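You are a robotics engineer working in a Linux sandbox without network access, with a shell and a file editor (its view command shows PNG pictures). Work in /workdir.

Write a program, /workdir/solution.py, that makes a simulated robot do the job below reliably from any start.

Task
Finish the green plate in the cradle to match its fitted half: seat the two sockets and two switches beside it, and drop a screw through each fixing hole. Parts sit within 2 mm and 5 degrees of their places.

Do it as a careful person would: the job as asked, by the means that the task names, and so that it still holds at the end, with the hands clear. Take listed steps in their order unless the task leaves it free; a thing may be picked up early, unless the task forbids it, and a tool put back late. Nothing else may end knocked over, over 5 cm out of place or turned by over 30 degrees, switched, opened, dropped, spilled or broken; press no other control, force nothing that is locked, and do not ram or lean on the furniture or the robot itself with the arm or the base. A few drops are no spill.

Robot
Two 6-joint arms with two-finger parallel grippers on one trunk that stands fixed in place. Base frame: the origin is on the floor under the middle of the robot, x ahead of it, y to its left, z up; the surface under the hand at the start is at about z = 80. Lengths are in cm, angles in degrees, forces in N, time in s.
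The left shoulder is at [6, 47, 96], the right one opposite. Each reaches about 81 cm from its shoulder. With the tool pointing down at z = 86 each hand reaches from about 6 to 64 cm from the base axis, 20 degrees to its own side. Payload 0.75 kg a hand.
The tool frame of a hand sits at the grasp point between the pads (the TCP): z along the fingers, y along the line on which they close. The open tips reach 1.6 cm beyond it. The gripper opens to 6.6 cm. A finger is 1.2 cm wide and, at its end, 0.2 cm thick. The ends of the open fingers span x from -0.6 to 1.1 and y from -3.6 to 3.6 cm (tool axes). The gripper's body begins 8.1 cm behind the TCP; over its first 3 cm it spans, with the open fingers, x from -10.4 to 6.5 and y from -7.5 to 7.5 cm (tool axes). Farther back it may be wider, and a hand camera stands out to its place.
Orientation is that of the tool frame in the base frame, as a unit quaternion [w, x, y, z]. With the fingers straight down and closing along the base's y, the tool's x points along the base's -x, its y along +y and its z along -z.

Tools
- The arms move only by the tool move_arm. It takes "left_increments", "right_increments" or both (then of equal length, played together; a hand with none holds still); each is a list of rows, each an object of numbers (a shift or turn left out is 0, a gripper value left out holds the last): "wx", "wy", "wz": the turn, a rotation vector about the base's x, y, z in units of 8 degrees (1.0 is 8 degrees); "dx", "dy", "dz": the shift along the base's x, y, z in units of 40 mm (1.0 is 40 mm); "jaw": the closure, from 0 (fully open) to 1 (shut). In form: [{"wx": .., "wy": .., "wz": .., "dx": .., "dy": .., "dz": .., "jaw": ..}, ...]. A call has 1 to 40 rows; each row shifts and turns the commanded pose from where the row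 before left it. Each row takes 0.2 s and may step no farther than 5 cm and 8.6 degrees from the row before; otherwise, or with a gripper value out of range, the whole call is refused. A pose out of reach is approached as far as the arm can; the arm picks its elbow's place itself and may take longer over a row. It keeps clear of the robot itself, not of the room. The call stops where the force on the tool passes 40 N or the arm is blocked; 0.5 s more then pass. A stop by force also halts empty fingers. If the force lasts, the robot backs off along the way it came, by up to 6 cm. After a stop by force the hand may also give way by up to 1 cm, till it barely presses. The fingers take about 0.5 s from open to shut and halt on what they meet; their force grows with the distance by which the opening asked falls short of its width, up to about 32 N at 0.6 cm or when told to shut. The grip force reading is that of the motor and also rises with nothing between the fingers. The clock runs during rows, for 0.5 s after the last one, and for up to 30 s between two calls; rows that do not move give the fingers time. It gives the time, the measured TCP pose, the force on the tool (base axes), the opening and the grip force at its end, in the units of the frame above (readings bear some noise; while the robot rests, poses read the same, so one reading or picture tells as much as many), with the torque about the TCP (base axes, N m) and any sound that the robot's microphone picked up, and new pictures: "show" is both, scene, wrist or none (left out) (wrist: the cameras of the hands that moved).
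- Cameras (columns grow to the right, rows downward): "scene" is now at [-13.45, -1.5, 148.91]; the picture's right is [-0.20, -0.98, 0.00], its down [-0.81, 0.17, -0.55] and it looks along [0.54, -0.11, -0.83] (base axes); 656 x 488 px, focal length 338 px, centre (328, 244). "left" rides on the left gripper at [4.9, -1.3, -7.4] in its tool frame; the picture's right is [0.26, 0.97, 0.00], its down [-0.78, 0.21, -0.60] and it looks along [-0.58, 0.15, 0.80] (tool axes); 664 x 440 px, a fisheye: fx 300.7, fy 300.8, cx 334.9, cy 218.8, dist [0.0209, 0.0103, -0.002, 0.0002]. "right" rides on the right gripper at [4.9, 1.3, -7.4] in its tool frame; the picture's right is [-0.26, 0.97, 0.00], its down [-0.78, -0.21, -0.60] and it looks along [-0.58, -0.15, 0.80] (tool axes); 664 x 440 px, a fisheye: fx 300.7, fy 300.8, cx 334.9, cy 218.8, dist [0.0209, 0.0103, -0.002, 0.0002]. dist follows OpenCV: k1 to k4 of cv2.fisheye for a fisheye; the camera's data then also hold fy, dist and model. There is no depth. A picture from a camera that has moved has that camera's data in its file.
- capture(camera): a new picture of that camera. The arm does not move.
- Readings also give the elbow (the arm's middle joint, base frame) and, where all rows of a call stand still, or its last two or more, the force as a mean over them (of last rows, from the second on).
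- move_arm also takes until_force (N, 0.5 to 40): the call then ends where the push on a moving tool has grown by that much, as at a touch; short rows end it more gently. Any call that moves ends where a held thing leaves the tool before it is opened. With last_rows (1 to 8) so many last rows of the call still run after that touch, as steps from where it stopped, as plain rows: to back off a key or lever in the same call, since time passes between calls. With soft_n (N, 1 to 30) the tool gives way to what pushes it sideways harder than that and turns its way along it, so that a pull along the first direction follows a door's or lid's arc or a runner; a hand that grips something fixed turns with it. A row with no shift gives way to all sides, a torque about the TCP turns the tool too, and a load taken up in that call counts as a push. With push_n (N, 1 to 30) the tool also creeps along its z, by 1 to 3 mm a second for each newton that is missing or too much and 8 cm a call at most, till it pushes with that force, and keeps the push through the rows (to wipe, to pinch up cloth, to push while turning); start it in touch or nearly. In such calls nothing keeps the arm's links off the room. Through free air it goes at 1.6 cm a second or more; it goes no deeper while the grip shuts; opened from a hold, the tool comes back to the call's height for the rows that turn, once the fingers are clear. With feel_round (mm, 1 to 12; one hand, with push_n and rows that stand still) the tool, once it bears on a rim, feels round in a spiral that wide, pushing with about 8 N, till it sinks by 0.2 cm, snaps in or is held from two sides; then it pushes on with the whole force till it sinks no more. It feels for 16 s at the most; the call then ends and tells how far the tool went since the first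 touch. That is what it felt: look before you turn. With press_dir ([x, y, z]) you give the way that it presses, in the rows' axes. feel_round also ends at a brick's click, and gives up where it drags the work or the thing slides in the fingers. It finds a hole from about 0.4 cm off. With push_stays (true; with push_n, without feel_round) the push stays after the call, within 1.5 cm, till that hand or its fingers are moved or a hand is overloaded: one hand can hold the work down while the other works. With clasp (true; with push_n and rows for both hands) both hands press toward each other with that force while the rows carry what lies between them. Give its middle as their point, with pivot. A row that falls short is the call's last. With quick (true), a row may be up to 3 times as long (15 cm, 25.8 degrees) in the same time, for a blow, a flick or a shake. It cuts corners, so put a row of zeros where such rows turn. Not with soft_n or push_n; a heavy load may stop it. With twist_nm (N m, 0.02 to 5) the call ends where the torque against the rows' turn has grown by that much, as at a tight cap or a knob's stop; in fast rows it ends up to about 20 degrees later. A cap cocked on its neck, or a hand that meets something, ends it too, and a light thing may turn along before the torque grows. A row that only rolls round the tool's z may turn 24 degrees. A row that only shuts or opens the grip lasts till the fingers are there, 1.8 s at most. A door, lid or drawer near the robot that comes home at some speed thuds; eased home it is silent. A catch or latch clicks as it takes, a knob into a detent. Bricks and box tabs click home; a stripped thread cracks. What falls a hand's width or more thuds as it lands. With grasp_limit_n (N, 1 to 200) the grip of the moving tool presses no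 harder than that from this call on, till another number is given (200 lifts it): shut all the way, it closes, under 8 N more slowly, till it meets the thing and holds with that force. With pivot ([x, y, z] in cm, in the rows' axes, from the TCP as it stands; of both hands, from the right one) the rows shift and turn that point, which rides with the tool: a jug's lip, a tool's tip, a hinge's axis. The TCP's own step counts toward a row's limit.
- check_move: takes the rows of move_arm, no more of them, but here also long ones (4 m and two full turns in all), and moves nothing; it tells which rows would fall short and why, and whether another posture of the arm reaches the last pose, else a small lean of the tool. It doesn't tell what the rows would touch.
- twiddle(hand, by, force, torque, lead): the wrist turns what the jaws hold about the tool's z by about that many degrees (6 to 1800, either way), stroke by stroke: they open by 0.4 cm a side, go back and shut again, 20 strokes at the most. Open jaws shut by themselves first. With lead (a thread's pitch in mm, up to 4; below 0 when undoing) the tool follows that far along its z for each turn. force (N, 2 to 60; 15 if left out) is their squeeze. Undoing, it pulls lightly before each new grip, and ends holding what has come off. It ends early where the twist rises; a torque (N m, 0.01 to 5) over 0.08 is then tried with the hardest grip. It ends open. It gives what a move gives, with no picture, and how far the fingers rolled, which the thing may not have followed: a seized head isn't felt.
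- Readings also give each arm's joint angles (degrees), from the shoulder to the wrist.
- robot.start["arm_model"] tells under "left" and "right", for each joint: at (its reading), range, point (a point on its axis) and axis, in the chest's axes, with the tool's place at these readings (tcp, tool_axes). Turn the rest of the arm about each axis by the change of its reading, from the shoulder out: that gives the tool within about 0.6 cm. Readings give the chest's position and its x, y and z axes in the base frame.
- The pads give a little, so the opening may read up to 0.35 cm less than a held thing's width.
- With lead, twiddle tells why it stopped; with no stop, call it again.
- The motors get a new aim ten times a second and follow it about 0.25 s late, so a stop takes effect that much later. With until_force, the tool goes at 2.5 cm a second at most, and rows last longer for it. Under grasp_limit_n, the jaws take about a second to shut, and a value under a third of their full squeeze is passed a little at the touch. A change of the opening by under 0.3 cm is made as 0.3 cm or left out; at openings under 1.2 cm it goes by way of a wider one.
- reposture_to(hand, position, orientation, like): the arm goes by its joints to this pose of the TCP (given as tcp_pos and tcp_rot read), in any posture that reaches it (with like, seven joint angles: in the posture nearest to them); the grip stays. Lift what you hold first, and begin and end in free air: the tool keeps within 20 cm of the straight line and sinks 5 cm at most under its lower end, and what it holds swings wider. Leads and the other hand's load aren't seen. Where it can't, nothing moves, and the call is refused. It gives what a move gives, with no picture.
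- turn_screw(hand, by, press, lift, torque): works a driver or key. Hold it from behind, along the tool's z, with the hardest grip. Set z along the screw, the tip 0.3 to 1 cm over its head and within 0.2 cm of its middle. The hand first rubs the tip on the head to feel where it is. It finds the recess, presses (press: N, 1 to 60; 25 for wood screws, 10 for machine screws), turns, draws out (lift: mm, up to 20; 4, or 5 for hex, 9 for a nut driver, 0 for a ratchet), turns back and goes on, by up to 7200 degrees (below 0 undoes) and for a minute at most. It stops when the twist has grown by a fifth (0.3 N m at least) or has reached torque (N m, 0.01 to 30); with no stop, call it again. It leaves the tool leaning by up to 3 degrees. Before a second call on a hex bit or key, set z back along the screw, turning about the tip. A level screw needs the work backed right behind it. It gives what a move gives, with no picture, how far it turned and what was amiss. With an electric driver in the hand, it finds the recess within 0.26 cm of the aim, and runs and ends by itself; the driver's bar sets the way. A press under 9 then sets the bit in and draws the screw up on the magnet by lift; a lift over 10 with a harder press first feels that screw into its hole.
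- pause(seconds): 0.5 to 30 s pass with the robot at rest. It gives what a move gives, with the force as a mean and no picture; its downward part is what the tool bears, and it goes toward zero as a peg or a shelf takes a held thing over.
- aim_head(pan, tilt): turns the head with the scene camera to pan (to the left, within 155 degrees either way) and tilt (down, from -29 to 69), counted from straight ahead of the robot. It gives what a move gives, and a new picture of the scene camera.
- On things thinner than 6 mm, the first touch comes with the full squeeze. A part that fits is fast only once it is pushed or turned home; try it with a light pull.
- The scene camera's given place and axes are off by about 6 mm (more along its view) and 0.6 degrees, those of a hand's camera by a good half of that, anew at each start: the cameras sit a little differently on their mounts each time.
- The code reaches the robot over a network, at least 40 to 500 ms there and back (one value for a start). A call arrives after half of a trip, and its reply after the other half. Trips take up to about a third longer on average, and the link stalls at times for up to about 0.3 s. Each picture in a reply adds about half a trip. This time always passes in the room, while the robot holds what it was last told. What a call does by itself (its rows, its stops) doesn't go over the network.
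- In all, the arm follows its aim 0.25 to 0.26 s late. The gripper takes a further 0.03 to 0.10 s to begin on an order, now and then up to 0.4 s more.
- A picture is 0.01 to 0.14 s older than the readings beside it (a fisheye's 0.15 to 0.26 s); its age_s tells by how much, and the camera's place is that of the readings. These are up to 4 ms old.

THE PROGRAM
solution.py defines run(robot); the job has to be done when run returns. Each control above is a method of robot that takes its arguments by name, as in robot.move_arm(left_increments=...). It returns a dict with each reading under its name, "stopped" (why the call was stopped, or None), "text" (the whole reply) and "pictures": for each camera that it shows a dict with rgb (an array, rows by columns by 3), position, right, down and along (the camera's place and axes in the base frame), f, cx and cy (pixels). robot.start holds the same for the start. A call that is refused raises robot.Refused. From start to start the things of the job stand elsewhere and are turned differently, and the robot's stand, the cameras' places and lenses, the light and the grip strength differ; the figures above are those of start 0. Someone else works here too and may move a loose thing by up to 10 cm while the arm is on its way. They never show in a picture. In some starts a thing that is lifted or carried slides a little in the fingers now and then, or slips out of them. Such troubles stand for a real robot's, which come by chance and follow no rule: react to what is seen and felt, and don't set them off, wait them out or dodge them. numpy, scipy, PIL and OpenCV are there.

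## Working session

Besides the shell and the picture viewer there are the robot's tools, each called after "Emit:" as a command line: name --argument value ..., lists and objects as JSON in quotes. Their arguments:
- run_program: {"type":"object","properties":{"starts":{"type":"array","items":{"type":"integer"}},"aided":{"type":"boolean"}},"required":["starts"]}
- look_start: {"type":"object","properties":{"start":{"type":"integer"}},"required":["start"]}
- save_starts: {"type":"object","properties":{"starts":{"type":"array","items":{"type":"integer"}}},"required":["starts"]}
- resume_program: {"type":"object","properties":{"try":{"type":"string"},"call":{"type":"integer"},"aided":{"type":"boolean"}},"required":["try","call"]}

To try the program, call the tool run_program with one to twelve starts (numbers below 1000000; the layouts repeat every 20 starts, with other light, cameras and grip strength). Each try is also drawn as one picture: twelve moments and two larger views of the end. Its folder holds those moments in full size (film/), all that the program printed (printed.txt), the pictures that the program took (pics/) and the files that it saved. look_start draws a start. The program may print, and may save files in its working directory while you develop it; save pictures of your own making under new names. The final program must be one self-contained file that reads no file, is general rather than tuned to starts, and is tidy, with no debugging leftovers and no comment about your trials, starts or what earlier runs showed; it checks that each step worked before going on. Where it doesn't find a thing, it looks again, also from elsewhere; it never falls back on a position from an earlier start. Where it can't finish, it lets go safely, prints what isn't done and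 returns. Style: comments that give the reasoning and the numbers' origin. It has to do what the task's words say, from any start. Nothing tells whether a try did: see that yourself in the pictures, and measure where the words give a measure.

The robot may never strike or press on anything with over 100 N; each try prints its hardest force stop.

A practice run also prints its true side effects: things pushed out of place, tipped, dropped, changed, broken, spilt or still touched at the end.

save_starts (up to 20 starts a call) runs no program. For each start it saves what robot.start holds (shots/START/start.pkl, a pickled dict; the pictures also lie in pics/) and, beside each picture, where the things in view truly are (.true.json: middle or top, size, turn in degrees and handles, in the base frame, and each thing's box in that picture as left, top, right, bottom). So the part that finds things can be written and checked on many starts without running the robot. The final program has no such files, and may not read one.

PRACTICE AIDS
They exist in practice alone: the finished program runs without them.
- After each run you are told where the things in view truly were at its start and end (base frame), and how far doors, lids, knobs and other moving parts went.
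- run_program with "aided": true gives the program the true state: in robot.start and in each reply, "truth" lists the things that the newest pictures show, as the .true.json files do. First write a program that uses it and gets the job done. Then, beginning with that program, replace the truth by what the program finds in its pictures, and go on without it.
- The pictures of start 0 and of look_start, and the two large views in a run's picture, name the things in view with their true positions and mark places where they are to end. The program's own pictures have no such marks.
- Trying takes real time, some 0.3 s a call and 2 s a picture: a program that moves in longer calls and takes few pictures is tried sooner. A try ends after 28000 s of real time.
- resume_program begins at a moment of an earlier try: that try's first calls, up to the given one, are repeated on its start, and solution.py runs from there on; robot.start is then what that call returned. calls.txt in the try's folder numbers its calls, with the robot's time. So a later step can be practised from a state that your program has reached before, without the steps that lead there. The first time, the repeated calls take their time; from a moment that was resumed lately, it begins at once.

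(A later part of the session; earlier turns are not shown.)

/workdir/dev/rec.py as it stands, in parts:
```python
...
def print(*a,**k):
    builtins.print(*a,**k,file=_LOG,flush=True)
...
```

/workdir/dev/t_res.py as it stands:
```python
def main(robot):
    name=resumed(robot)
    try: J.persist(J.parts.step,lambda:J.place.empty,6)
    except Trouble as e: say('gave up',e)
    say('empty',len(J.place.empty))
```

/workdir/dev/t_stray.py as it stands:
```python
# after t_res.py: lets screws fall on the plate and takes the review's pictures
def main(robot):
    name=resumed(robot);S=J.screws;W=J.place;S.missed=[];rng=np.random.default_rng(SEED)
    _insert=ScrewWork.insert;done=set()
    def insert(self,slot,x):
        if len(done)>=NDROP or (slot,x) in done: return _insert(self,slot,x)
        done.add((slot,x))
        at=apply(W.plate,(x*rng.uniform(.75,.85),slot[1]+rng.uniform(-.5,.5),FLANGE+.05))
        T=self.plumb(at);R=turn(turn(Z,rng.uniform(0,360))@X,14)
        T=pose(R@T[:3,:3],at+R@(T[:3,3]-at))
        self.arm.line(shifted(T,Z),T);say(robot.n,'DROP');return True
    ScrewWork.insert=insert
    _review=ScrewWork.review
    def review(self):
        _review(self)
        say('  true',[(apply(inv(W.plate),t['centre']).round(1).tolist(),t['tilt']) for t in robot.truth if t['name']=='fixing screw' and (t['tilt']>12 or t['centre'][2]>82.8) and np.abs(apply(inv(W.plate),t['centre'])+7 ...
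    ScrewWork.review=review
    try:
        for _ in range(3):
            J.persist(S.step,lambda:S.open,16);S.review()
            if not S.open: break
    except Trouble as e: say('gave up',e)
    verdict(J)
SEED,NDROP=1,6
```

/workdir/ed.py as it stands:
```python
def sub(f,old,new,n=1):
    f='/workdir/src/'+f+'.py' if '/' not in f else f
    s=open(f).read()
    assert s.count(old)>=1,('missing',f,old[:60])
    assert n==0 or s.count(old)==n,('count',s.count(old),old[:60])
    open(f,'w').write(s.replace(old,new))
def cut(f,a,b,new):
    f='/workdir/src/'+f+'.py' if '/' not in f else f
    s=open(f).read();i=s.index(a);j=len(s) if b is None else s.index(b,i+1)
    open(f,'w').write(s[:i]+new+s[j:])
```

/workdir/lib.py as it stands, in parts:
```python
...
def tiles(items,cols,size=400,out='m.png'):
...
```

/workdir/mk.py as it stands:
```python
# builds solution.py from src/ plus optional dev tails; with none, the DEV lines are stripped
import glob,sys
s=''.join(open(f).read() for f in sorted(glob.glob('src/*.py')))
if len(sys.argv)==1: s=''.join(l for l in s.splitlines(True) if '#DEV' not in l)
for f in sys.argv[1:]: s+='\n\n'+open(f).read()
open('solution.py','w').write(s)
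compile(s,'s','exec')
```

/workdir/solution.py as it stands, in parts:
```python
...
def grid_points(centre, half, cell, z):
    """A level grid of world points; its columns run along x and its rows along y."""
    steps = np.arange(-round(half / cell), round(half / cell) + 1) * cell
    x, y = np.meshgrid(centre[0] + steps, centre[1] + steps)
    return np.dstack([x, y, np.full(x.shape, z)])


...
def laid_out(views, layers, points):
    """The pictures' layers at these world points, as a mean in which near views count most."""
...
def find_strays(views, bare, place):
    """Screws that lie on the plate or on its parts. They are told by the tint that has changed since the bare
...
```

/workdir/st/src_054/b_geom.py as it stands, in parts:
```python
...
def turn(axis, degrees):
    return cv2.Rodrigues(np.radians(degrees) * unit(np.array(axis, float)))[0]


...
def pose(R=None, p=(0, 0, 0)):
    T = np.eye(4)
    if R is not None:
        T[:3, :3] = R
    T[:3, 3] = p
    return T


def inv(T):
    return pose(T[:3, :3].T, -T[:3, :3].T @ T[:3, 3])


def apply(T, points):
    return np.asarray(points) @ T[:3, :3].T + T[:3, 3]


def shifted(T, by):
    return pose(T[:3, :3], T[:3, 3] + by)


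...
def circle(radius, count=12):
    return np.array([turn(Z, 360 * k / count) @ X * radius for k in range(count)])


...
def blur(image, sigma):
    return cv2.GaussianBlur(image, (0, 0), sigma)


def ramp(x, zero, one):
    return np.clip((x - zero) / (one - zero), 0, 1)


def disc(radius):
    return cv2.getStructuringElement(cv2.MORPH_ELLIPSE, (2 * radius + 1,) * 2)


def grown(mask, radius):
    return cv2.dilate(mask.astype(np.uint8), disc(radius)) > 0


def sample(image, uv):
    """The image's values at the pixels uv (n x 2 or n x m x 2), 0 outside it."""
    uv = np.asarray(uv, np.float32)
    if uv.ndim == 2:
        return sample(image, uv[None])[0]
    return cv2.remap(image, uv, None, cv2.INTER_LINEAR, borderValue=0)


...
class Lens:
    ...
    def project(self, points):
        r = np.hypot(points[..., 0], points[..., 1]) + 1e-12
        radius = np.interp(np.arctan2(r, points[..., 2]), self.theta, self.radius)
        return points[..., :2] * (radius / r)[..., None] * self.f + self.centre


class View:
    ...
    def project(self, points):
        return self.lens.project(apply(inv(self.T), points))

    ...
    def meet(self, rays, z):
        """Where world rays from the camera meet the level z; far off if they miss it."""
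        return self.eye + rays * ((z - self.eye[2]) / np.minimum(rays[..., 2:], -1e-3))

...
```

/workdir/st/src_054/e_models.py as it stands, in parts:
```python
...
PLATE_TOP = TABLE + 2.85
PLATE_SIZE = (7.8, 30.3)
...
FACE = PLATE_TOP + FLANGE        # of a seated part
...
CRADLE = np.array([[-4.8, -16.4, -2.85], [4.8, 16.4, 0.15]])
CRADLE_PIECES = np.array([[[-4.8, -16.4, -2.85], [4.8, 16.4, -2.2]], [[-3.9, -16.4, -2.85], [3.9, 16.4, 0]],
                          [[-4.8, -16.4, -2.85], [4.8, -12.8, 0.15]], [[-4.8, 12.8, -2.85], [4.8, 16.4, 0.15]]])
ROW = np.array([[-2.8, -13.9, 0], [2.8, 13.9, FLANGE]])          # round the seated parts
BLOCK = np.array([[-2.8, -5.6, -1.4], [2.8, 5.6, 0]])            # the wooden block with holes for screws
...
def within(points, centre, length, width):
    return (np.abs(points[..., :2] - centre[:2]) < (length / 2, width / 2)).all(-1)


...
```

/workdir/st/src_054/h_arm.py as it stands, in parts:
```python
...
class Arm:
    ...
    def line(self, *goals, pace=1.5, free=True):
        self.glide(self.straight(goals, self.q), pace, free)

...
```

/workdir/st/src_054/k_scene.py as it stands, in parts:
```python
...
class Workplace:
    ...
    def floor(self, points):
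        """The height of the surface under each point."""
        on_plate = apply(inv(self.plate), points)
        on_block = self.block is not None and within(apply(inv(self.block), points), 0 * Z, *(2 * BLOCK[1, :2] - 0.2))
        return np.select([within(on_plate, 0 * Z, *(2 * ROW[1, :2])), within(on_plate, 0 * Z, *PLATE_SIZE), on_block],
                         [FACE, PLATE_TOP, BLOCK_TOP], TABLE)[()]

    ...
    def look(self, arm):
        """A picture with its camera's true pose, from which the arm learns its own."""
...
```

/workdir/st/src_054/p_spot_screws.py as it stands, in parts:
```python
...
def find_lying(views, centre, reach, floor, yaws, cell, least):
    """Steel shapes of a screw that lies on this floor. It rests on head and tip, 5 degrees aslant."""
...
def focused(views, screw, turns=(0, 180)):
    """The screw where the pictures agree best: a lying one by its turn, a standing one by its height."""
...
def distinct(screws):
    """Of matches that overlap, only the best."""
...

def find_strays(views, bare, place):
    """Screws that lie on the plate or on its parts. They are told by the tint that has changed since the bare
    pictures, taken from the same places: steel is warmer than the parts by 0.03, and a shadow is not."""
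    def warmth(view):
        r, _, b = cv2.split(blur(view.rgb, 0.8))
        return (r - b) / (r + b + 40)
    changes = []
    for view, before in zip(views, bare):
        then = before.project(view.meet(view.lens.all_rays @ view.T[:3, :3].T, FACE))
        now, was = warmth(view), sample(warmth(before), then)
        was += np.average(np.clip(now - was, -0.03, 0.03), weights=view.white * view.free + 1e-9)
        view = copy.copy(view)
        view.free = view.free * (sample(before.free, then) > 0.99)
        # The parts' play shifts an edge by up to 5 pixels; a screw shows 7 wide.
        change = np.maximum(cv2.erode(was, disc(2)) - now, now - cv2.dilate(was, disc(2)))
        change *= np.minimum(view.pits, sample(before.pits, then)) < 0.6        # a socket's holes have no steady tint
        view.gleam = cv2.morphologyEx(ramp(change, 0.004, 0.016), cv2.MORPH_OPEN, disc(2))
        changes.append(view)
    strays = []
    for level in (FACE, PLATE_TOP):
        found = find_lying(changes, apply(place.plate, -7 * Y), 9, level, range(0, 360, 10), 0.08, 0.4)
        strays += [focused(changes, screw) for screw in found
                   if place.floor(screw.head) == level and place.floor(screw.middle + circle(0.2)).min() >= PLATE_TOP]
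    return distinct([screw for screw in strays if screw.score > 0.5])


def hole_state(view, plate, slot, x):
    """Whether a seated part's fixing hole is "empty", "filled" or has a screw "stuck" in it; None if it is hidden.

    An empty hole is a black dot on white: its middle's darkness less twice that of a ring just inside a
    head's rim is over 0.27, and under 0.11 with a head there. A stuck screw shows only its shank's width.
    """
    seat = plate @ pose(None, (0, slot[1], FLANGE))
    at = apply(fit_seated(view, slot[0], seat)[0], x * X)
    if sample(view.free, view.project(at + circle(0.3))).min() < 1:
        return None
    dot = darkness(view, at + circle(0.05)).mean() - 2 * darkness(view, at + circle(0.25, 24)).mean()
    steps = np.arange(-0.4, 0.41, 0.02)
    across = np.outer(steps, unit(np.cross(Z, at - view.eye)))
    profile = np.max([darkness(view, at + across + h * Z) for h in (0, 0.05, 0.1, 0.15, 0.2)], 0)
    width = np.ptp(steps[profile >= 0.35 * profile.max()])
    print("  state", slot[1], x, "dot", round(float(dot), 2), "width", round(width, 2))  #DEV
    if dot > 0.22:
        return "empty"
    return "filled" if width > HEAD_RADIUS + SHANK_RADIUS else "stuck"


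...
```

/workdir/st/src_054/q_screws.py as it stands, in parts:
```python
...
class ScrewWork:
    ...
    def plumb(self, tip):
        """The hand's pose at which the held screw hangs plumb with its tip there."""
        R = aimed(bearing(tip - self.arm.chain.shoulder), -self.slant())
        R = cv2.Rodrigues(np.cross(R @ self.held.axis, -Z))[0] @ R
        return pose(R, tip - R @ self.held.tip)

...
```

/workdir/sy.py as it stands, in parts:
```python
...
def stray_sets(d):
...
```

```bash
cd /workdir && grep -n "\.floor(" src/*.py | cut -c1-200; grep -n "^def within" -A6 src/*.py | cut -d- -f3-; grep -n "^def box_distance" -A7 src/*.py | cut -d- -f3-; grep -n "^def find_shape" -A36 src/*.py | cut -d- -f3-; grep -n -E "def (gleam|steel|pits|white|green)" -A9 src/*.py | cut -d- -f3-; cat sy.py dev/state.py ck.py; grep "^=====" runs/057_start1011/log.txt runs/057_start1013/log.txt runs/054_start283/log.txt runs/054_start199/log.txt| grep " 0 8"
```

```text
src/l_spot_parts.py:69:    levels = set(place.floor(centre + circle(3)))
src/l_spot_parts.py:83:        gap = (corners[:, 2] - place.floor(corners)).min()
src/m_parts.py:36:        return self.place.floor(spot + circle(3)).max() == FACE
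src/m_parts.py:42:        lift = (place.floor(patch + circle(3)).max() - TABLE) * Z
src/p_spot_screws.py:99:        found += on_table([screw for screw in lying if place.floor(screw.middle) == level], seen)
src/p_spot_screws.py:102:        height = screw.head[2] - place.floor(screw.head)
src/p_spot_screws.py:134:                   if place.floor(screw.head) == level and place.floor(screw.middle + circle(0.2)).min() >= PLATE_TOP]
src/q_screws.py:64:        place.screws = [screw for screw in place.screws if place.floor(screw.middle) < PLATE_TOP] + strays
src/q_screws.py:86:        return round(screw.head[2] - HEAD_RADIUS, 2) if screw.lying else self.place.floor(screw.head)
src/q_screws.py:98:                    - 5 * (place.floor(screw.middle) >= PLATE_TOP) - 0.5 * (screw in self.fresh))
src/q_screws.py:376:            return self.inspect(np.r_[spot[:2], place.floor(spot)], 5)
src/e_models.py:147:def within(points, centre, length, width):
    return (np.abs(points[..., :2] - centre[:2]) < (length / 2, width / 2)).all(-1)


def laid_out(views, layers, points):
    """The pictures' layers at these world points, as a mean in which near views count most."""
    total, weight = 0, 1e-9
src/e_models.py:220:def box_distance(points, T, box):
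    local = apply(inv(T), points)
    return np.linalg.norm(local - np.clip(local, *box), axis=-1)


def kept_over(T, opening, level):
    """A hand's pose, raised if need be till its lowest fingertip corner is on this level."""
    return shifted(T, Z * max(level + 0.5 * abs(T[2, 0]) + (opening / 2 + 0.2) * abs(T[2, 1]) - T[2, 3], 0))
src/e_models.py:162:def find_shape(views, layers, stencil, size, centre, reach, z, yaws, cell, least):
    """Lays the pictures' layers out on the level z and slides and turns a stencil over them.
    Gives the matches that score at least so much of 1, best first, as (score, pose)."""
    points = grid_points(centre, reach + size, cell, z)
    image = laid_out(views, layers, points)
    best, best_yaw = -np.inf, 0
    for yaw in yaws:
        weights = np.float32(np.dstack(stencil(grid_points((0, 0), size, cell, 0) @ turn(Z, yaw))))
        scores = cv2.matchTemplate(image, weights, cv2.TM_CCORR) / weights.clip(0).sum()
        best, best_yaw = np.maximum(best, scores), np.where(scores > best, yaw, best_yaw)
    rim = len(weights) // 2
    return [(best[v, u], pose(turn(Z, best_yaw[v, u]), points[v + rim, u + rim]))
            for v, u in peaks(best, least, int(0.6 * rim))]


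def find_plate(views, centre, reach, yaws, cell, least, empty=SLOTS):
    """The green plate, told from other green things by its size and its white half.
    It scores 0.7 to 0.9, less under glare, and they score under 0.5."""
    def layers(view):
        return view.leafy, view.white * ~view.leafy

    def stencil(points):
        plate, fitted = within(points, 0 * Y, *PLATE_SIZE), within(points, 7 * Y, PART_LENGTH, 13.8)
        cut = np.any([within(points, y * Y, *CUT_OUT[kind]) for kind, y in SLOTS], 0)
        for kind, y in set(SLOTS) - set(empty):
            fitted |= within(points, y * Y, PART_LENGTH, PART_WIDTH[kind])
        around = within(points, 0 * Y, *np.add(PLATE_SIZE, 3))
        green = plate & ~fitted & ~cut
        return green - 0.5 * (around & ~green), fitted - 0.5 * (plate & ~fitted)
    found = find_shape(views, layers, stencil, 17, centre, reach, PLATE_TOP, yaws, cell, least)
    print("plate", [(round(s, 2), T[:2, 3]) for s, T in found])  #DEV
    return found[0][1] if found else None


def find_block(views, plate):
    """The wooden block that holds screws: a brown patch of its size with cloth all round."""
    def layers(view):
src/b_geom.py:175:    def green(self):
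        r, g, b = cv2.split(self.rgb)
        return g - np.maximum(r, b)

    @cached_property
    def leafy(self):
        """The pixels with the plate's hue, which glare leaves when it takes the colour's strength.
        Its blue is as far under its green as its red is; the teal stripes' only a third as far."""
        r, g, b = cv2.split(self.rgb)
        return (self.green > 0.05 * g + 3) & (g - b > 0.6 * (g - r))

src/b_geom.py:187:    def white(self):
        """How like the parts' faces each pixel is, 0 to 1: nearly colourless and bright beside the
        cloth round it. That has a saturation of about 0.6, and half of that under glare."""
        def of_cloth(image, usual):
            return (blur(image * self.magenta, 20) + 0.01 * usual) / (blur(np.float32(self.magenta), 20) + 0.01)
        saturation = 1 - self.low / (self.high + 1)
        relative = saturation / np.minimum(of_cloth(saturation, 0.6), 0.56)
        return ramp(relative, 0.62, 0.32) * ramp(self.low / of_cloth(self.high, self.level), 0.65, 0.98)

    @property

src/b_geom.py:204:    def pits(self):
        """Dark spots up to 25 pixels across: the share of the light that they lack."""
        low = blur(self.low, 1.0)
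        around = cv2.morphologyEx(low, cv2.MORPH_CLOSE, disc(12))
        return (around - low) / (around + 20)

    @cached_property
src/b_geom.py:211:    def steel(self):
        """How like a screw each pixel is, 0 to 1. Steel's weakest colour is over 0.85 of its
        strongest, the cloth's under 0.7, but for teal under glare and the grey seam where it meets magenta."""
        r, g, b = cv2.split(blur(self.rgb, 0.6))
        high, low = np.maximum.reduce([r, g, b]) + 3, np.minimum.reduce([r, g, b])
        redder = (r - g) / high
        seam = np.minimum(-cv2.erode(redder, disc(2)), cv2.dilate(redder, disc(2)))
        return ramp(low / high, 0.66, 0.84) * ramp(seam, 0.2, 0.08) * ramp(redder, -0.15, -0.05)

    @cached_property
src/b_geom.py:221:    def gleam(self):
        """How like a lying screw's lit back each pixel is, 0 to 1: a pale line up to 10 pixels wide
        whose weakest colour outshines that of its ground. A thin teal stripe is greener."""
        r, g, b = cv2.split(blur(self.rgb, 0.6))
        high, low = np.maximum.reduce([r, g, b]) + 3, np.minimum.reduce([r, g, b])
        ridge = cv2.morphologyEx(low, cv2.MORPH_TOPHAT, disc(5)) / (low + 20)
        return ramp(ridge, 0.05, 0.22) * ramp(low / high, 0.52, 0.7) * ramp((g - r) / high, 0.15, 0.05)

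    @cached_property
    def magenta(self):
# stray data: pairs of plate views of a run
exec(open('lib.py').read())
def stray_sets(d):
    R=Replay(d);L=looks(d);out=[]
    def aim(l):
        T=l['T'];return apply(inv(l['plate']),T[:3,3]+14*(T@inv(l['mount']))[:3,:3]@turn(Y,-12)@Z)
    for a,b in zip(L,L[1:]):
        if not a['empty'] and a['opening']>6 and np.abs(aim(a)-(0,-4,0)).max()<1.2 and np.abs(aim(b)-(0,-10,0)).max()<1.2:
            tr=[(apply(inv(a['plate']),t['centre']),t['tilt']) for t in R.log[b['n']][2].get('truth',[])+R.log[a['n']][2].get('truth',[]) if t['name']=='fixing screw' and t['centre'][2]>82.8]
            tr=[t for i,t in enumerate(tr) if all(np.linalg.norm(t[0]-u[0])>.3 for u in tr[:i])]
            out.append((b['n'],[view_of(R,a),view_of(R,b)],tr))
    W=object.__new__(Workplace);W.plate=L[-1]['plate'];W.block=L[-1]['block']
    return W,out
import pickle,gzip
_MINE='Lens View Cloth Chain Lag Arm Workplace Part PartWork Screw ScrewWork Job Trouble'.split()
class _P(pickle.Pickler):
    def persistent_id(s,o):
        if isinstance(o,type) and o.__name__ in _MINE: return ('class',o.__name__)
        if isinstance(o,type) and o.__name__=='Refused': return ('refused',None)
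        if type(o).__name__ in ('Recorder','Replay'): return ('robot',None)
        if type(o).__name__=='Lens': return ('lens',pickle.dumps({k:v for k,v in o.__dict__.items() if k not in ('pixels','all_rays')}),o.pixels.shape[:2])
        if isinstance(o,np.ndarray) and o.dtype==np.float32 and o.ndim==3 and o.shape[2]==3 and o.shape[0]>400: return ('img',cv2.imencode('.png',o.astype(np.uint8))[1].tobytes())
def dump(o,name):
    with gzip.open(name,'wb',1) as f: _P(f).dump(o)
def load(name,robot):
    lenses={}
    class U(pickle.Unpickler):
        def persistent_load(s,p):
            if p[0]=='class': return globals()[p[1]]
            if p[0]=='refused': return robot.Refused
            if p[0]=='lens':
                if p[1] not in lenses:
                    l=lenses[p[1]]=object.__new__(Lens);l.__dict__.update(pickle.loads(p[1]))
                    l.pixels=np.dstack(np.meshgrid(np.arange(p[2][1]),np.arange(p[2][0]))).astype(float);l.all_rays=l.rays(l.pixels)
                return lenses[p[1]]
            if p[0]=='img': return cv2.imdecode(np.frombuffer(p[1],np.uint8),1).astype(np.float32)
            return robot
    with gzip.open(name,'rb') as f: return U(f).load()
import json,glob
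def resumed(robot):
    global J
    CKS={f[15:-5]:json.load(open(f)) for f in glob.glob('/workdir/st/ck_*.json')}
    tcp=np.array(robot.start['right_tcp_pos'])
    name=min(CKS,key=lambda k:np.abs(tcp-CKS[k]).max());say(name,tcp-CKS[name])
    robot.start['pictures'].setdefault('scene',{'position':np.array([-13.45,-1.5,148.9])})
    J=load(f'/workdir/st/ck_{name}.pkl',robot)
    for k,v in ScrewWork(J.place).__dict__.items(): J.screws.__dict__.setdefault(k,v)
    return name
# ck.py run n... : replays a run with its own code and dumps the job at these checkpoints
exec(open('lib.py').read())
d=sys.argv[1];want=[int(a) for a in sys.argv[2:]]
src=open(f'runs/{d}/solution.py').read();src=src[:src.index('import pickle')]
exec(src);exec(open('dev/state.py').read())
say=lambda *a:None
def checkpoint(job):
    if R.n in want: dump(job,f'st/ck_{d}_{R.n}.pkl');json.dump([e[2]['right_tcp_pos'] for e in R.log[:R.n+1] if 'right_tcp_pos' in e[2]][-1],open(f'st/ck_{d}_{R.n}.json','w'));print('dumped',R.n,file=sys.stderr)
    if R.n>=max(want): raise Done()
R=Replay(d)
try:
    with quiet(): run(R)
except Done as e: print('end',R.n,e)
runs/057_start1011/log.txt:===== 166 0 8
runs/057_start1013/log.txt:===== 225 0 8
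runs/054_start283/log.txt:===== 173 0 8
runs/054_start199/log.txt:===== 161 0 8
```

```bash
cd /workdir && sed -n 60,100p src/l_spot_parts.py; sed -n 30,58p src/m_parts.py; (python3 ck.py 057_start1011 166 & python3 ck.py 054_start283 173 & python3 ck.py 054_start199 161 & python3 ck.py 057_start1013 225 & wait) 2>&1 | tail; nproc; ls st/ck_*json | wc -l
```

```text
    """The part at a patch, in whatever pose its silhouettes fit these pictures best.
    Its score is the mean vote inside them less that just outside, halved: 1 at best."""
    cell, frames = 0.1, []
    for view in views:
        sight = unit(centre - view.eye)
        right = unit(np.cross(sight, X))
        frame = pose(np.column_stack([right, np.cross(sight, right), sight]), centre)
        votes = sample(loose_pale(view, place), view.project(apply(frame, grid_points((0, 0), 7, cell, 0))))
        frames.append((inv(frame), np.linalg.norm(centre - view.eye), votes))
    levels = set(place.floor(centre + circle(3)))

    def silhouettes(corners):
        for into, distance, votes in frames:
            local = apply(into, corners)
            uv = local[:, :2] * distance / (distance + local[:, 2:]) / cell + len(votes) // 2
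            mask = np.zeros(votes.shape, np.uint8)
            for piece in np.int32(16 * uv).reshape(2, 8, 2):
                cv2.fillConvexPoly(mask, cv2.convexHull(piece), 1, cv2.LINE_8, 4)
            yield votes, mask

    def tried(part, T):
        """The part at T, let down till it rests on something, with the sum of the votes for it."""
        corners = apply(T, part.corners)
        gap = (corners[:, 2] - place.floor(corners)).min()
        T = shifted(T, -min(max(gap, 0), corners[:, 2].min() - TABLE) * Z)
        return sum(votes[mask > 0].sum() for votes, mask in silhouettes(apply(T, drawn(part)))), T

    def drawn(part):
        """Without the terminals, which are brass."""
        return np.maximum(part.corners, part.box[0] + 0.5 * Z)
    fits = []
    for kind in {slot[0] for slot in place.empty}:
        part, starts = Part(kind, None, 0), []
        for R, floor in itertools.product(Rotation.random(1500, random_state=0).as_matrix(), levels):
            middle = R @ (0, 0, -0.5)
            height = floor + middle[2] - (part.corners @ R[2]).min()
            starts.append(tried(part, pose(R, views[0].meet(centre - views[0].eye, height) - middle)))
        fits_of_kind = sorted(starts, key=lambda fit: -fit[0])
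        for step, kept in ((0.6, 40), (0.3, 24), (0.15, 12), (0.07, 6), (0.03, 2)):
            climbed = []
            for fit in fits_of_kind[:kept]:
    def nearer_arm(self, point):
        """The right arm as far as it looks straight down, beyond that the nearer one."""
        left, right = (np.linalg.norm((point - arm.chain.shoulder)[:2]) for arm in (self.place.left, self.place.right))
        return self.place.right if right < max(left, 54) else self.place.left

    def on_row(self, spot):
        return self.place.floor(spot + circle(3)).max() == FACE

    def examine(self, patch):
        """The part at this patch, seen from above and from three sides, or None."""
        place, arm = self.place, self.nearer_arm(patch)
        place.cover(arm, patch)
        lift = (place.floor(patch + circle(3)).max() - TABLE) * Z
        above = place.visit(arm, patch + lift, 18)
        if above is None:
            return None
        patches = spot_patches(above, place, patch, 6)
        if not patches and not self.on_row(patch):
            return None
        centre = min(patches, key=lambda other: np.linalg.norm(other - patch), default=patch)
        centre = above.meet(centre - above.eye, centre[2] + lift[2] / 2)
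        views = [above, *filter(None, [place.visit(arm, centre + lift / 2, 17, swing, 36) for swing in (100, 0, -100)])]
        part = fit_perched(views, centre, {kind for kind, _ in place.empty}) if self.on_row(patch) and len(views) > 2 else None
        if part is not None or not patches:
            return part
        part = fit_tumbled(views, place, centre)
        print("examined", place.robot.n, part.kind, apply(part.T, part.box.mean(0)).round(2), round(angle(part.T[:3, 2], Z)), round(part.score, 2))  #DEV
        if part.stands:
            part.T = pose(turn(Z, yaw_of(part.T)), (*part.T[:2, 3], PART_TOP))
dumped 161
end 161 
dumped 166
end 166 
dumped 173
end 173 
dumped 225
end 225 
2
7
```

```bash
cd /workdir && cp -r src st/src_058 && python3 - <<'E'
from ed import *
sub('k_scene','''        """The height of the surface under each point."""
        on_plate = apply(inv(self.plate), points)
        on_block = self.block is not None and within(apply(inv(self.block), points), 0 * Z, *(2 * BLOCK[1, :2] - 0.2))
        return np.select([within(on_plate, 0 * Z, *(2 * ROW[1, :2])), within(on_plate, 0 * Z, *PLATE_SIZE), on_block],
''','''        """The height of the surface under each point. The cradle's ends count as level with the plate."""
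        local = apply(inv(self.plate), points)
        on_ends = within(local, 0 * Z, *(2 * CRADLE[1, :2] - 0.2)) & (np.abs(local[..., 1]) > CRADLE_PIECES[3, 0, 1])
        on_block = self.block is not None and within(apply(inv(self.block), points), 0 * Z, *(2 * BLOCK[1, :2] - 0.2))
        return np.select([within(local, 0 * Z, *(2 * ROW[1, :2])), within(local, 0 * Z, *PLATE_SIZE) | on_ends, on_block],
''')
sub('p_spot_screws','''        found = find_lying(changes, apply(place.plate, -7 * Y), 9, level, range(0, 360, 10), 0.08, 0.4)
        strays += [focused(changes, screw) for screw in found
                   if place.floor(screw.head) == level and place.floor(screw.middle + circle(0.2)).min() >= PLATE_TOP]
''','''        found = find_lying(changes, apply(place.plate, -7 * Y), 10, level, range(0, 360, 10), 0.08, 0.4)
        strays += [focused(changes, screw) for screw in found
                   if max(place.floor(screw.head), PLATE_TOP) == level and place.floor(screw.middle + circle(0.2)).min() >= PLATE_TOP]
''')
s=open('dev/t_stray.py').read()
a=s.index('        at=apply');b=s.index('        T=pose(R@')
s=s[:a]+'''        px=rng.uniform(-3,3);at=apply(W.plate,(px,rng.uniform(-15.7,-14.6),.25))
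        T=self.plumb(at);R=turn(turn(Z,90*np.sign(-px)+rng.uniform(-35,35))@X,22)
'''+s[b:]
s=s.replace('self.arm.line(shifted(T,Z),T)','self.arm.line(shifted(self.arm.hand,.5*Z),shifted(T,1.8*Z),T);W.look(self.arm);self.arm.line(T)').replace('.max()<11','.max()<12')
open('dev/t_rim.py','w').write(s)
E
python3 mk.py dev/rec.py dev/t_full.py dev/state.py dev/t_res.py dev/t_rim.py; sed -n 166,168p runs/057_start1011/calls.txt
```

```text
166 408.3 s capture
167 413.0 s move_arm
168 413.2 s capture
```

Emit:
resume_program --try "057_start1011" --call 166 --aided true

```text
start 1011: the program ran to its end; ended at 2036 s after 665 calls; force stops 0; side effects: none; picture: runs/059_start1011/film.png
truly, at the start (base frame, cm): six amp socket middle [40.5, 1.6, 81.0], turned -103.0 degrees; fixing screw middle [24.6, -37.2, 80.9], turned -73.0 degrees; piano switch middle [26.6, 7.3, 81.2], turned 6.0 degrees; fixing screw middle [25.0, -51.1, 80.9], turned -12.0 degrees; piano switch middle [45.6, 14.8, 81.2], turned -120.0 degrees; fixing screw middle [43.4, -41.4, 80.2], turned -62.0 degrees; six amp socket middle [25.9, -3.1, 81.0], turned 54.0 degrees; half-fitted plate middle [37.8, -20.0, 82.4], turned -90.0 degrees
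truly, at the end (base frame, cm): six amp socket middle [37.8, -31.6, 82.3], turned -90.0 degrees; fixing screw middle [40.0, -22.4, 82.6], turned -86.0 degrees; fixing screw middle [35.4, -25.9, 82.6], turned 52.0 degrees; piano switch middle [37.7, -25.9, 82.5], turned 90.0 degrees; fixing screw middle [35.4, -22.4, 82.6], turned 89.0 degrees; fixing screw middle [40.0, -25.9, 82.6], turned 121.0 degrees; piano switch middle [37.8, -28.1, 82.5], turned -90.0 degrees; fixing screw middle [36.5, -36.2, 83.1], turned 24.0 degrees; fixing screw middle [36.9, -34.4, 83.1], turned 76.0 degrees; six amp socket middle [37.7, -22.4, 82.3], turned -90.0 degrees; fixing screw middle [39.7, -34.6, 83.1], turned -97.0 degrees; fixing screw middle [38.8, -34.8, 83.1], turned -91.0 degrees; half-fitted plate middle [37.8, -20.0, 82.4], turned -90.0 degrees; cover plate middle [56.7, -38.2, 80.1], turned 164.0 degrees; upturned back box middle [75.1, -7.6, 82.3], turned -143.0 degrees; fan regulator knob middle [79.5, -14.7, 86.4], turned to 0.0 degrees (shut 0.0, open 240.0)
truly, parts that move: fan regulator knob turns from 0 (shut) to 240 (open) degrees: 0 at the start, 0 to 0 on the way, 0 at the end; red fan regulator board second rocker turns from -8 (shut) to 8 (open) degrees: -8 at the start, -8 to -8 on the way, -8 at the end; red fan regulator board first rocker turns from -8 (shut) to 8 (open) degrees: -8 at the start, -8 to -8 on the way, -8 at the end
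057_start1011_166 [0.01 0.01 0.  ]
22 DROP
26 a screw is not down in its hole
  true [([-1.3, -14.7, 0.2], 85)]
78 DROP
82 a screw is not down in its hole
  true [([-1.3, -14.8, 0.2], 85), ([1.7, -14.5, 0.2], 85)]
135 DROP
139 a screw is not down in its hole
  true [([-1.4, -14.8, 0.2], 85), ([1.6, -14.5, 0.2], 85), ([0.7, -14.7, 0.2], 85)]
194 DROP
198 a screw is not down in its hole
208 review 5 [] [(0.5, [-2.4, -16.3, 0.3])]
  true [([-2.3, -15.4, 0.3], 81), ([-1.2, -14.4, 0.2], 85), ([1.6, -14.5, 0.2], 85), ([0.7, -14.7, 0.2], 85)]
271 DROP
275 a screw is not down in its hole
  true [([-1.6, -16.2, 0.2], 90), ([-1.2, -14.4, 0.2], 85), ([1.6, -14.5, 0.2], 85), ([0.7, -14.7, 0.2], 85)]
  true [([-1.6, -16.2, 0.2], 90), ([-1.2, -14.4, 0.2], 85), ([1.6, -14.5, 0.2], 85), ([0.7, -14.7, 0.2], 85)]
324 no loose screw was in view
  true [([-1.6, -16.2, 0.2], 90), ([-1.2, -14.4, 0.2], 85), ([1.6, -14.5, 0.2], 85), ([0.7, -14.7, 0.2], 85)]
380 no loose screw was in view
418 review 4 [] [(0.55, [1.2, -14.3, 0.3])]
  true [([-1.6, -16.2, 0.2], 90), ([-1.2, -14.4, 0.2], 85), ([1.6, -14.5, 0.2], 85), ([0.7, -14.7, 0.2], 85)]
418 no loose screw was in view
418 the fingers have no room at a screw
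  true [([-1.6, -16.2, 0.2], 90), ([-1.2, -14.4, 0.2], 85), ([1.6, -14.5, 0.2], 85), ([0.7, -14.7, 0.2], 85)]
  true [([-1.6, -16.2, 0.2], 90), ([-1.2, -14.4, 0.2], 85), ([1.6, -14.5, 0.2], 85), ([0.7, -14.7, 0.2], 85)]
466 no loose screw was in view
  true [([-1.6, -16.2, 0.2], 90), ([-1.2, -14.4, 0.2], 85), ([1.6, -14.5, 0.2], 85), ([0.7, -14.7, 0.2], 85)]
510 no loose screw was in view
542 the fingers missed a screw
  true [([-1.6, -16.2, 0.2], 90), ([-1.2, -14.4, 0.2], 85), ([1.6, -14.5, 0.2], 85), ([0.7, -14.7, 0.2], 85)]
584 no loose screw was in view
  true [([-1.6, -16.2, 0.2], 90), ([-1.2, -14.4, 0.2], 85), ([1.6, -14.5, 0.2], 85), ([0.7, -14.7, 0.2], 85)]
622 no loose screw was in view
  true [([-1.6, -16.2, 0.2], 90), ([-1.2, -14.4, 0.2], 85), ([1.6, -14.5, 0.2], 85), ([0.7, -14.7, 0.2], 85)]
660 no loose screw was in view
660 the fingers have no room at a screw
gave up the fingers have no room at a screw
VERDICT (4, [(2.3, -8.11, []), (-2.3, -8.11, [])])
```

```bash
cd /workdir && cp st/final_058.py solution.py && cat > w5.py <<'E'
exec(open('sy.py').read())
I=[]
_fl=find_lying
def find_lying(v,*a):
    global CH;CH=v;return _fl(v,*a)
for d in sys.argv[1:]:
  W,S=stray_sets(d);bare=S[0][1];last=None
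  for n,V,tr in S[1:]:
    key=[t[0][:2].round(0).tolist() for t in tr]
    f=find_strays(V,bare,W)
    print(d,n,[t[0][:2].round(1).tolist() for t in tr],'->',[(round(float(s.score),2),apply(inv(W.plate),s.middle).round(1).tolist()) for s in f])
    if key!=last and len(I)<12:
        g=apply(W.plate,grid_points((0,-12.5),5,.025,.22))
        pts=[((apply(inv(W.plate),p)[:2]-(-5,-17.5))/.025) for s in f for p in (s.head,)]
        tips=[((apply(inv(W.plate),p)[:2]-(-5,-17.5))/.025) for s in f for p in (s.tip,)]
        I+=[(laid_out(V,lambda v:cv2.split(v.rgb),g),(200,200),200,n,pts,tips),(255*laid_out(CH,lambda v:[v.gleam],g)[...,0],(200,200),200,n)]
    last=key
tiles(I,4,400)
E
python3 w5.py 059_start1011 | grep -v state; grep -E "^grasp|gripped|seen" runs/059_start1011/log.txt | sed -n 10,40p | cut -c1-200
```

```text
059_start1011 36 [[-1.3, -14.7]] -> []
059_start1011 92 [[-1.3, -14.8], [1.7, -14.5]] -> []
059_start1011 149 [[-1.4, -14.8], [1.6, -14.5], [0.7, -14.7]] -> []
059_start1011 208 [[-2.3, -15.4], [-1.2, -14.4], [1.6, -14.5], [0.7, -14.7]] -> [(0.51, [-2.0, -15.6, 0.2])]
059_start1011 285 [[-1.6, -16.2], [-1.2, -14.4], [1.6, -14.5], [0.7, -14.7]] -> []
059_start1011 324 [[-1.6, -16.2], [-1.2, -14.4], [1.6, -14.5], [0.7, -14.7]] -> []
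059_start1011 380 [[-1.6, -16.2], [-1.2, -14.4], [1.6, -14.5], [0.7, -14.7]] -> []
059_start1011 418 [[-1.6, -16.2], [-1.2, -14.4], [1.6, -14.5], [0.7, -14.7]] -> [(0.56, [1.9, -14.6, 0.2])]
059_start1011 428 [[-1.6, -16.2], [-1.2, -14.4], [1.6, -14.5], [0.7, -14.7]] -> []
059_start1011 466 [[-1.6, -16.2], [-1.2, -14.4], [1.6, -14.5], [0.7, -14.7]] -> []
059_start1011 510 [[-1.6, -16.2], [-1.2, -14.4], [1.6, -14.5], [0.7, -14.7]] -> []
059_start1011 584 [[-1.6, -16.2], [-1.2, -14.4], [1.6, -14.5], [0.7, -14.7]] -> []
059_start1011 622 [[-1.6, -16.2], [-1.2, -14.4], [1.6, -14.5], [0.7, -14.7]] -> []
059_start1011 660 [[-1.6, -16.2], [-1.2, -14.4], [1.6, -14.5], [0.7, -14.7]] -> []
grasp [ 28.02 -55.89  81.7 ] False cost 2 1.6 1 axis [0.34 0.   0.94] room 3.31
  seen 0.77 [0.02 0.   0.  ]
  gripped 0.42 [ 0.09 -0.04 -0.47]
grasp [ 33.57 -63.55  81.7 ] False cost 0 1.6 1 axis [0.34 0.   0.94] room 6.13
  seen 0.96 [ 0.   -0.02  0.  ]
  gripped 0.42 [ 0.07 -0.03 -0.52]
grasp [ 25.09 -50.95  81.7 ] False cost 6 1.6 1 axis [0.34 0.   0.94] room 4.92
  seen 0.93 [-0.02 -0.04  0.  ]
  gripped 0.42 [ 0.15 -0.02 -0.48]
grasp [ 24.91 -37.07  81.65] False cost 5 1.6 1 axis [0.34 0.   0.94] room 6.37
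  seen 0.88 [ 0.   -0.04  0.  ]
  gripped 0.42 [ 0.16  0.01 -0.52]
grasp [ 35.76 -36.34  83.13] True cost 20 1.6 1 axis [ 1.   -0.    0.09] room 1.49
  seen 0.82 [-0.07  0.11  0.  ]
  gripped 0.42 [-0.04 -0.27 -0.07]
grasp [ 44.32 -41.25  80.28] True cost 20 1.6 1 axis [1.   0.   0.09] room 2.42
  seen 0.72 [0.09 0.03 0.  ]
  gripped 0.44 [ 0.19  0.01 -0.19]
grasp [ 50.08 -33.14  80.28] True cost 20 1.6 1 axis [1.   0.   0.09] room 3.72
  seen 0.28 [0. 0. 0.]
  gripped 0.0 [-0.11 -0.22  0.03]
```

View /workdir/m.png

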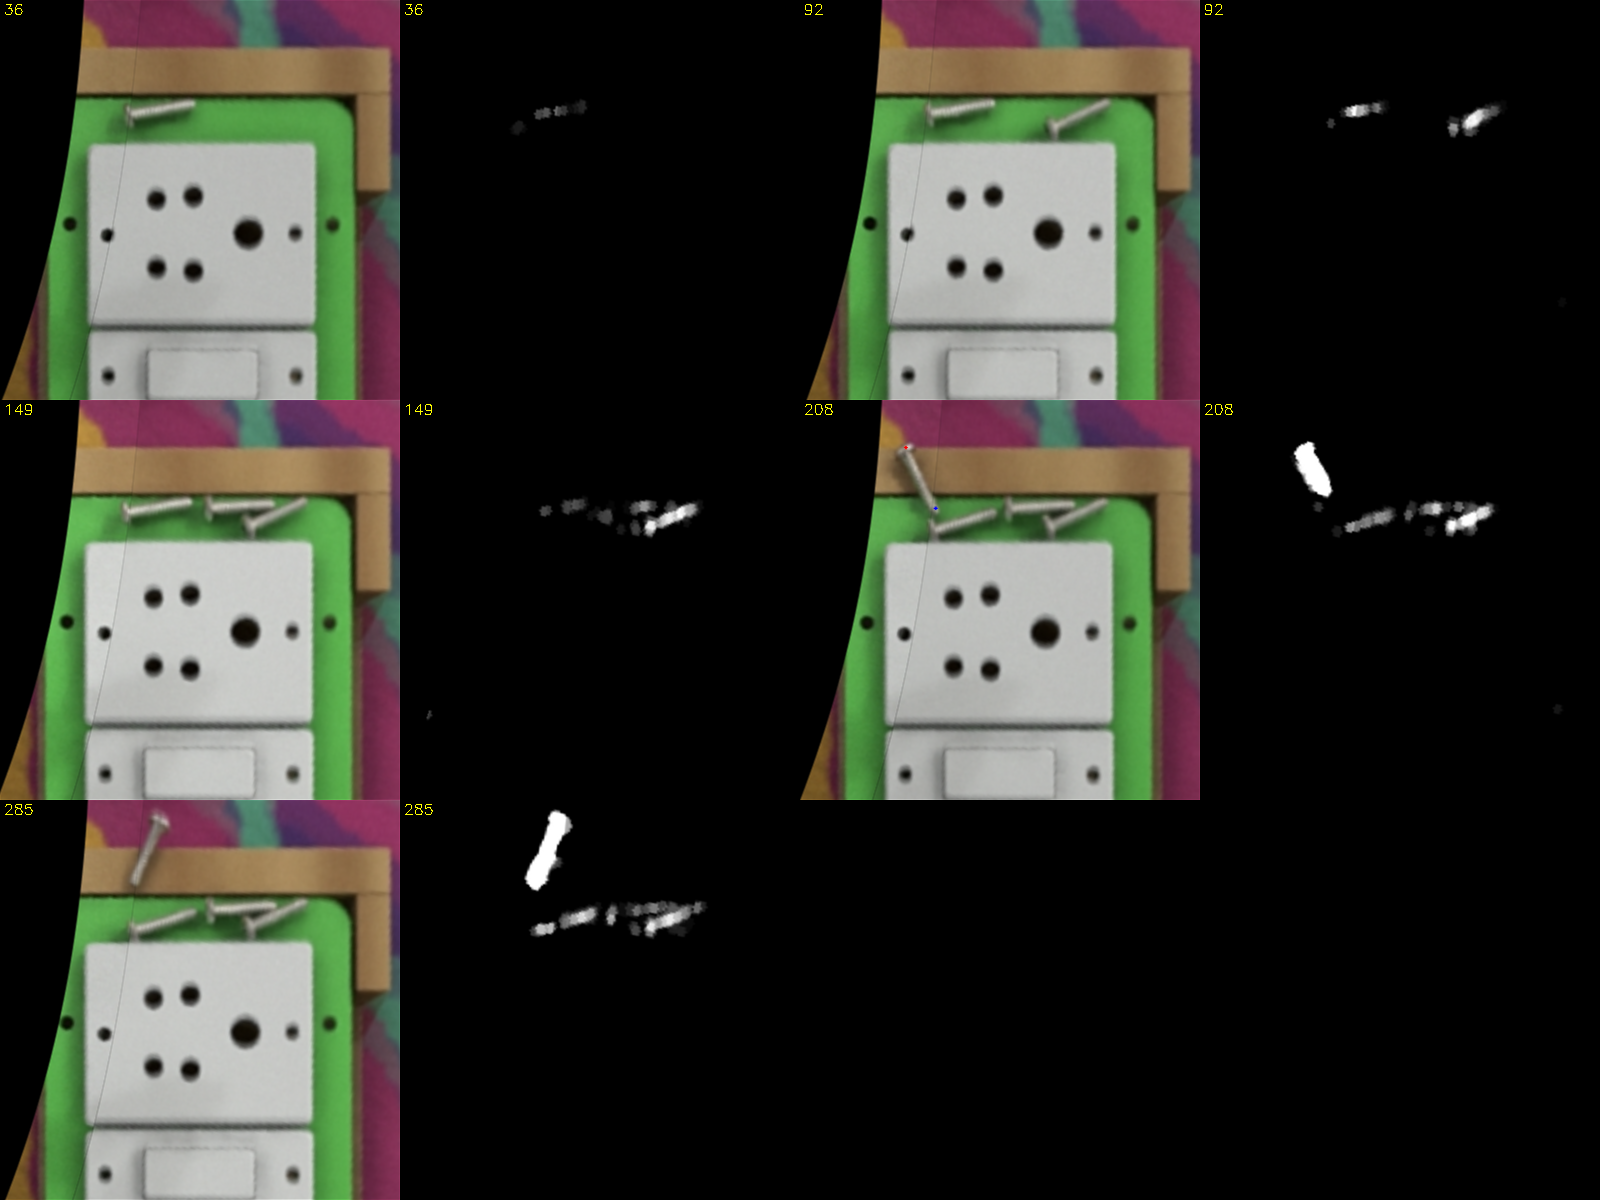

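```bash
cd /workdir && python3 - <<'E'
from ed import *
cut('p_spot_screws','def find_strays','def hole_state','''def find_strays(views, bare, place):
    """Screws that lie on the plate, its parts or the cradle. They are told by what has changed since the bare pictures,
    taken from the same places: green or brown has turned to steel, or white has grown 0.03 warmer, which no shadow does."""
    def warmth(view):
        r, _, b = cv2.split(blur(view.rgb, 0.8))
        return (r - b) / (r + b + 40)
    changes = []
    for view, before in zip(views, bare):
        then = before.project(view.meet(view.lens.all_rays @ view.T[:3, :3].T, FACE))
        now, was = warmth(view), sample(warmth(before), then)
        was += np.average(np.clip(now - was, -0.03, 0.03), weights=view.white * view.free + 1e-9)
        view = copy.copy(view)
        view.free = view.free * (sample(before.free, then) > 0.99)
        # The parts' play shifts an edge by up to 5 pixels; a screw shows 7 wide.
        change = np.maximum(cv2.erode(was, disc(2)) - now, now - cv2.dilate(was, disc(2)))
        change *= np.minimum(view.pits, sample(before.pits, then)) < 0.6        # a socket's holes have no steady tint
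        change = cv2.morphologyEx(ramp(change, 0.004, 0.016), cv2.MORPH_OPEN, disc(2))
        view.gleam = np.where(grown(sample(before.steel, then) > 0.5, 1), change, view.steel)
        changes.append(view)
    strays = []
    for level in (FACE, PLATE_TOP):
        found = find_lying(changes, apply(place.plate, -7 * Y), 10, level, range(0, 360, 10), 0.08, 0.4)
        found = [focused(changes, screw) for screw in found if place.floor(screw.middle + circle(0.3)).max() >= PLATE_TOP]
        strays += [screw for screw in found if max(place.floor(screw.head), PLATE_TOP) == level]
    return distinct([screw for screw in strays if screw.score > 0.5])


''')
E
grep -n "def hole_state" -B4 -A2 src/p_spot_screws.py; python3 w5.py 059_start1011 | grep -v state;  grep -n "^def hand_points" -A16 src/*.py | cut -d- -f3-; grep -n "^def aimed" -A6 src/*.py | cut -d- -f3-; ls -d runs/0[45]*/ | tr '\n' ' ' | sed 's/runs\///g;s/_start/_/g'; grep -l "DROP" runs/0[45]*/printed.txt
```

```text
135-        strays += [screw for screw in found if max(place.floor(screw.head), PLATE_TOP) == level]
136-    return distinct([screw for screw in strays if screw.score > 0.5])
137-
138-
139:def hole_state(view, plate, slot, x):
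140-    """Whether a seated part's fixing hole is "empty", "filled" or has a screw "stuck" in it; None if it is hidden.
141-
059_start1011 36 [[-1.3, -14.7]] -> [(0.64, [-1.0, -14.8, 0.2])]
059_start1011 92 [[-1.3, -14.8], [1.7, -14.5]] -> [(0.63, [-0.9, -14.8, 0.2]), (0.57, [2.0, -14.6, 0.2])]
059_start1011 149 [[-1.4, -14.8], [1.6, -14.5], [0.7, -14.7]] -> [(0.66, [-1.1, -14.8, 0.2]), (0.59, [1.0, -14.9, 0.2]), (0.54, [1.9, -14.7, 0.2])]
059_start1011 208 [[-2.3, -15.4], [-1.2, -14.4], [1.6, -14.5], [0.7, -14.7]] -> [(0.69, [-2.0, -15.5, 0.2]), (0.68, [-0.9, -14.5, 0.2]), (0.6, [1.0, -14.8, 0.2]), (0.56, [2.0, -14.7, 0.2])]
059_start1011 285 [[-1.6, -16.2], [-1.2, -14.4], [1.6, -14.5], [0.7, -14.7]] -> [(0.72, [-1.3, -16.3, 0.2]), (0.65, [-0.9, -14.4, 0.2]), (0.6, [1.1, -14.8, 0.2])]
059_start1011 324 [[-1.6, -16.2], [-1.2, -14.4], [1.6, -14.5], [0.7, -14.7]] -> [(0.72, [-1.3, -16.3, 0.2]), (0.65, [-0.9, -14.5, 0.2]), (0.6, [1.0, -14.8, 0.2])]
059_start1011 380 [[-1.6, -16.2], [-1.2, -14.4], [1.6, -14.5], [0.7, -14.7]] -> [(0.7, [-1.3, -16.2, 0.2]), (0.62, [-0.9, -14.5, 0.2]), (0.58, [1.1, -14.8, 0.2])]
059_start1011 418 [[-1.6, -16.2], [-1.2, -14.4], [1.6, -14.5], [0.7, -14.7]] -> [(0.69, [-1.3, -16.2, 0.2]), (0.61, [1.1, -14.8, 0.2]), (0.61, [-0.9, -14.5, 0.2])]
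059_start1011 428 [[-1.6, -16.2], [-1.2, -14.4], [1.6, -14.5], [0.7, -14.7]] -> [(0.7, [-0.9, -14.5, 0.2]), (0.69, [-1.3, -16.3, 0.2]), (0.58, [1.1, -14.8, 0.2])]
059_start1011 466 [[-1.6, -16.2], [-1.2, -14.4], [1.6, -14.5], [0.7, -14.7]] -> [(0.71, [-1.3, -16.3, 0.2]), (0.66, [-0.9, -14.5, 0.2]), (0.61, [1.1, -14.8, 0.2])]
059_start1011 510 [[-1.6, -16.2], [-1.2, -14.4], [1.6, -14.5], [0.7, -14.7]] -> [(0.72, [-1.3, -16.2, 0.2]), (0.66, [-0.9, -14.5, 0.2]), (0.58, [1.1, -14.8, 0.2])]
059_start1011 584 [[-1.6, -16.2], [-1.2, -14.4], [1.6, -14.5], [0.7, -14.7]] -> [(0.74, [-1.3, -16.3, 0.2]), (0.64, [-0.9, -14.5, 0.2]), (0.61, [1.1, -14.8, 0.2])]
059_start1011 622 [[-1.6, -16.2], [-1.2, -14.4], [1.6, -14.5], [0.7, -14.7]] -> [(0.7, [-1.3, -16.2, 0.2]), (0.64, [-0.9, -14.5, 0.2]), (0.61, [1.1, -14.8, 0.2])]
059_start1011 660 [[-1.6, -16.2], [-1.2, -14.4], [1.6, -14.5], [0.7, -14.7]] -> [(0.72, [-1.3, -16.3, 0.2]), (0.62, [-0.9, -14.5, 0.2]), (0.59, [1.1, -14.8, 0.2])]
src/e_models.py:230:def hand_points(opening):
    """Points on the fingers and on the front of the gripper's body, in the hand frame."""
    fingers = [(x, s * (opening / 2 + y), -d) for s in (1, -1) for d in (0, 0.5, 1, 1.5, 2.2, 3, 4, 5)
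               for x in (-0.49 - 0.359 * d, 0, 0.49 + 0.198 * d) for y in (0.102 * d, 0.206 + 0.448 * d)]
    body = [(x, y, -9.65) for x in np.linspace(-10.7, 6.3, 9) for y in np.linspace(-7.5, 7.5, 9)]
    return np.array(fingers), np.array(body)
src/g_chain.py:5:def aimed(yaw, tilt=0.0):
    """The hand's axes. At 0, 0 the fingers point down and close along y, with the camera on
    the near side. A tilt turns them about that closing line; above 0 the camera rises."""
    return turn(Z, yaw) @ turn(Y, tilt) @ np.diag([-1.0, 1, -1])


def bearing(v):
040_158/ 041_158/ 042_158/ 043_138/ 044_158/ 045_138/ 046_144/ 047_161/ 047_163/ 047_164/ 047_167/ 047_169/ 047_171/ 047_174/ 047_178/ 048_163/ 049_163/ 050_167/ 051_169/ 052_180/ 052_182/ 052_183/ 052_185/ 052_186/ 052_188/ 052_192/ 052_193/ 053_184/ 053_194/ 053_195/ 053_196/ 053_197/ 053_198/ 053_199/ 054_197/ 054_199/ 054_281/ 054_282/ 054_283/ 054_284/ 054_285/ 054_286/ 055_1000/ 055_1007/ 055_1008/ 055_1009/ 055_1011/ 055_1012/ 055_1013/ 055_1014/ 056_1001/ 056_1002/ 056_1003/ 056_1015/ 056_1016/ 056_1017/ 056_1018/ 056_1019/ 057_1001/ 057_1002/ 057_1009/ 057_1011/ 057_1013/ 057_404/ 057_405/ 058_1004/ 058_1005/ 058_1006/ 058_1010/ 058_1021/ 058_1022/ 058_1029/ 059_1011/ runs/046_start144/printed.txt
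runs/059_start1011/printed.txt
```

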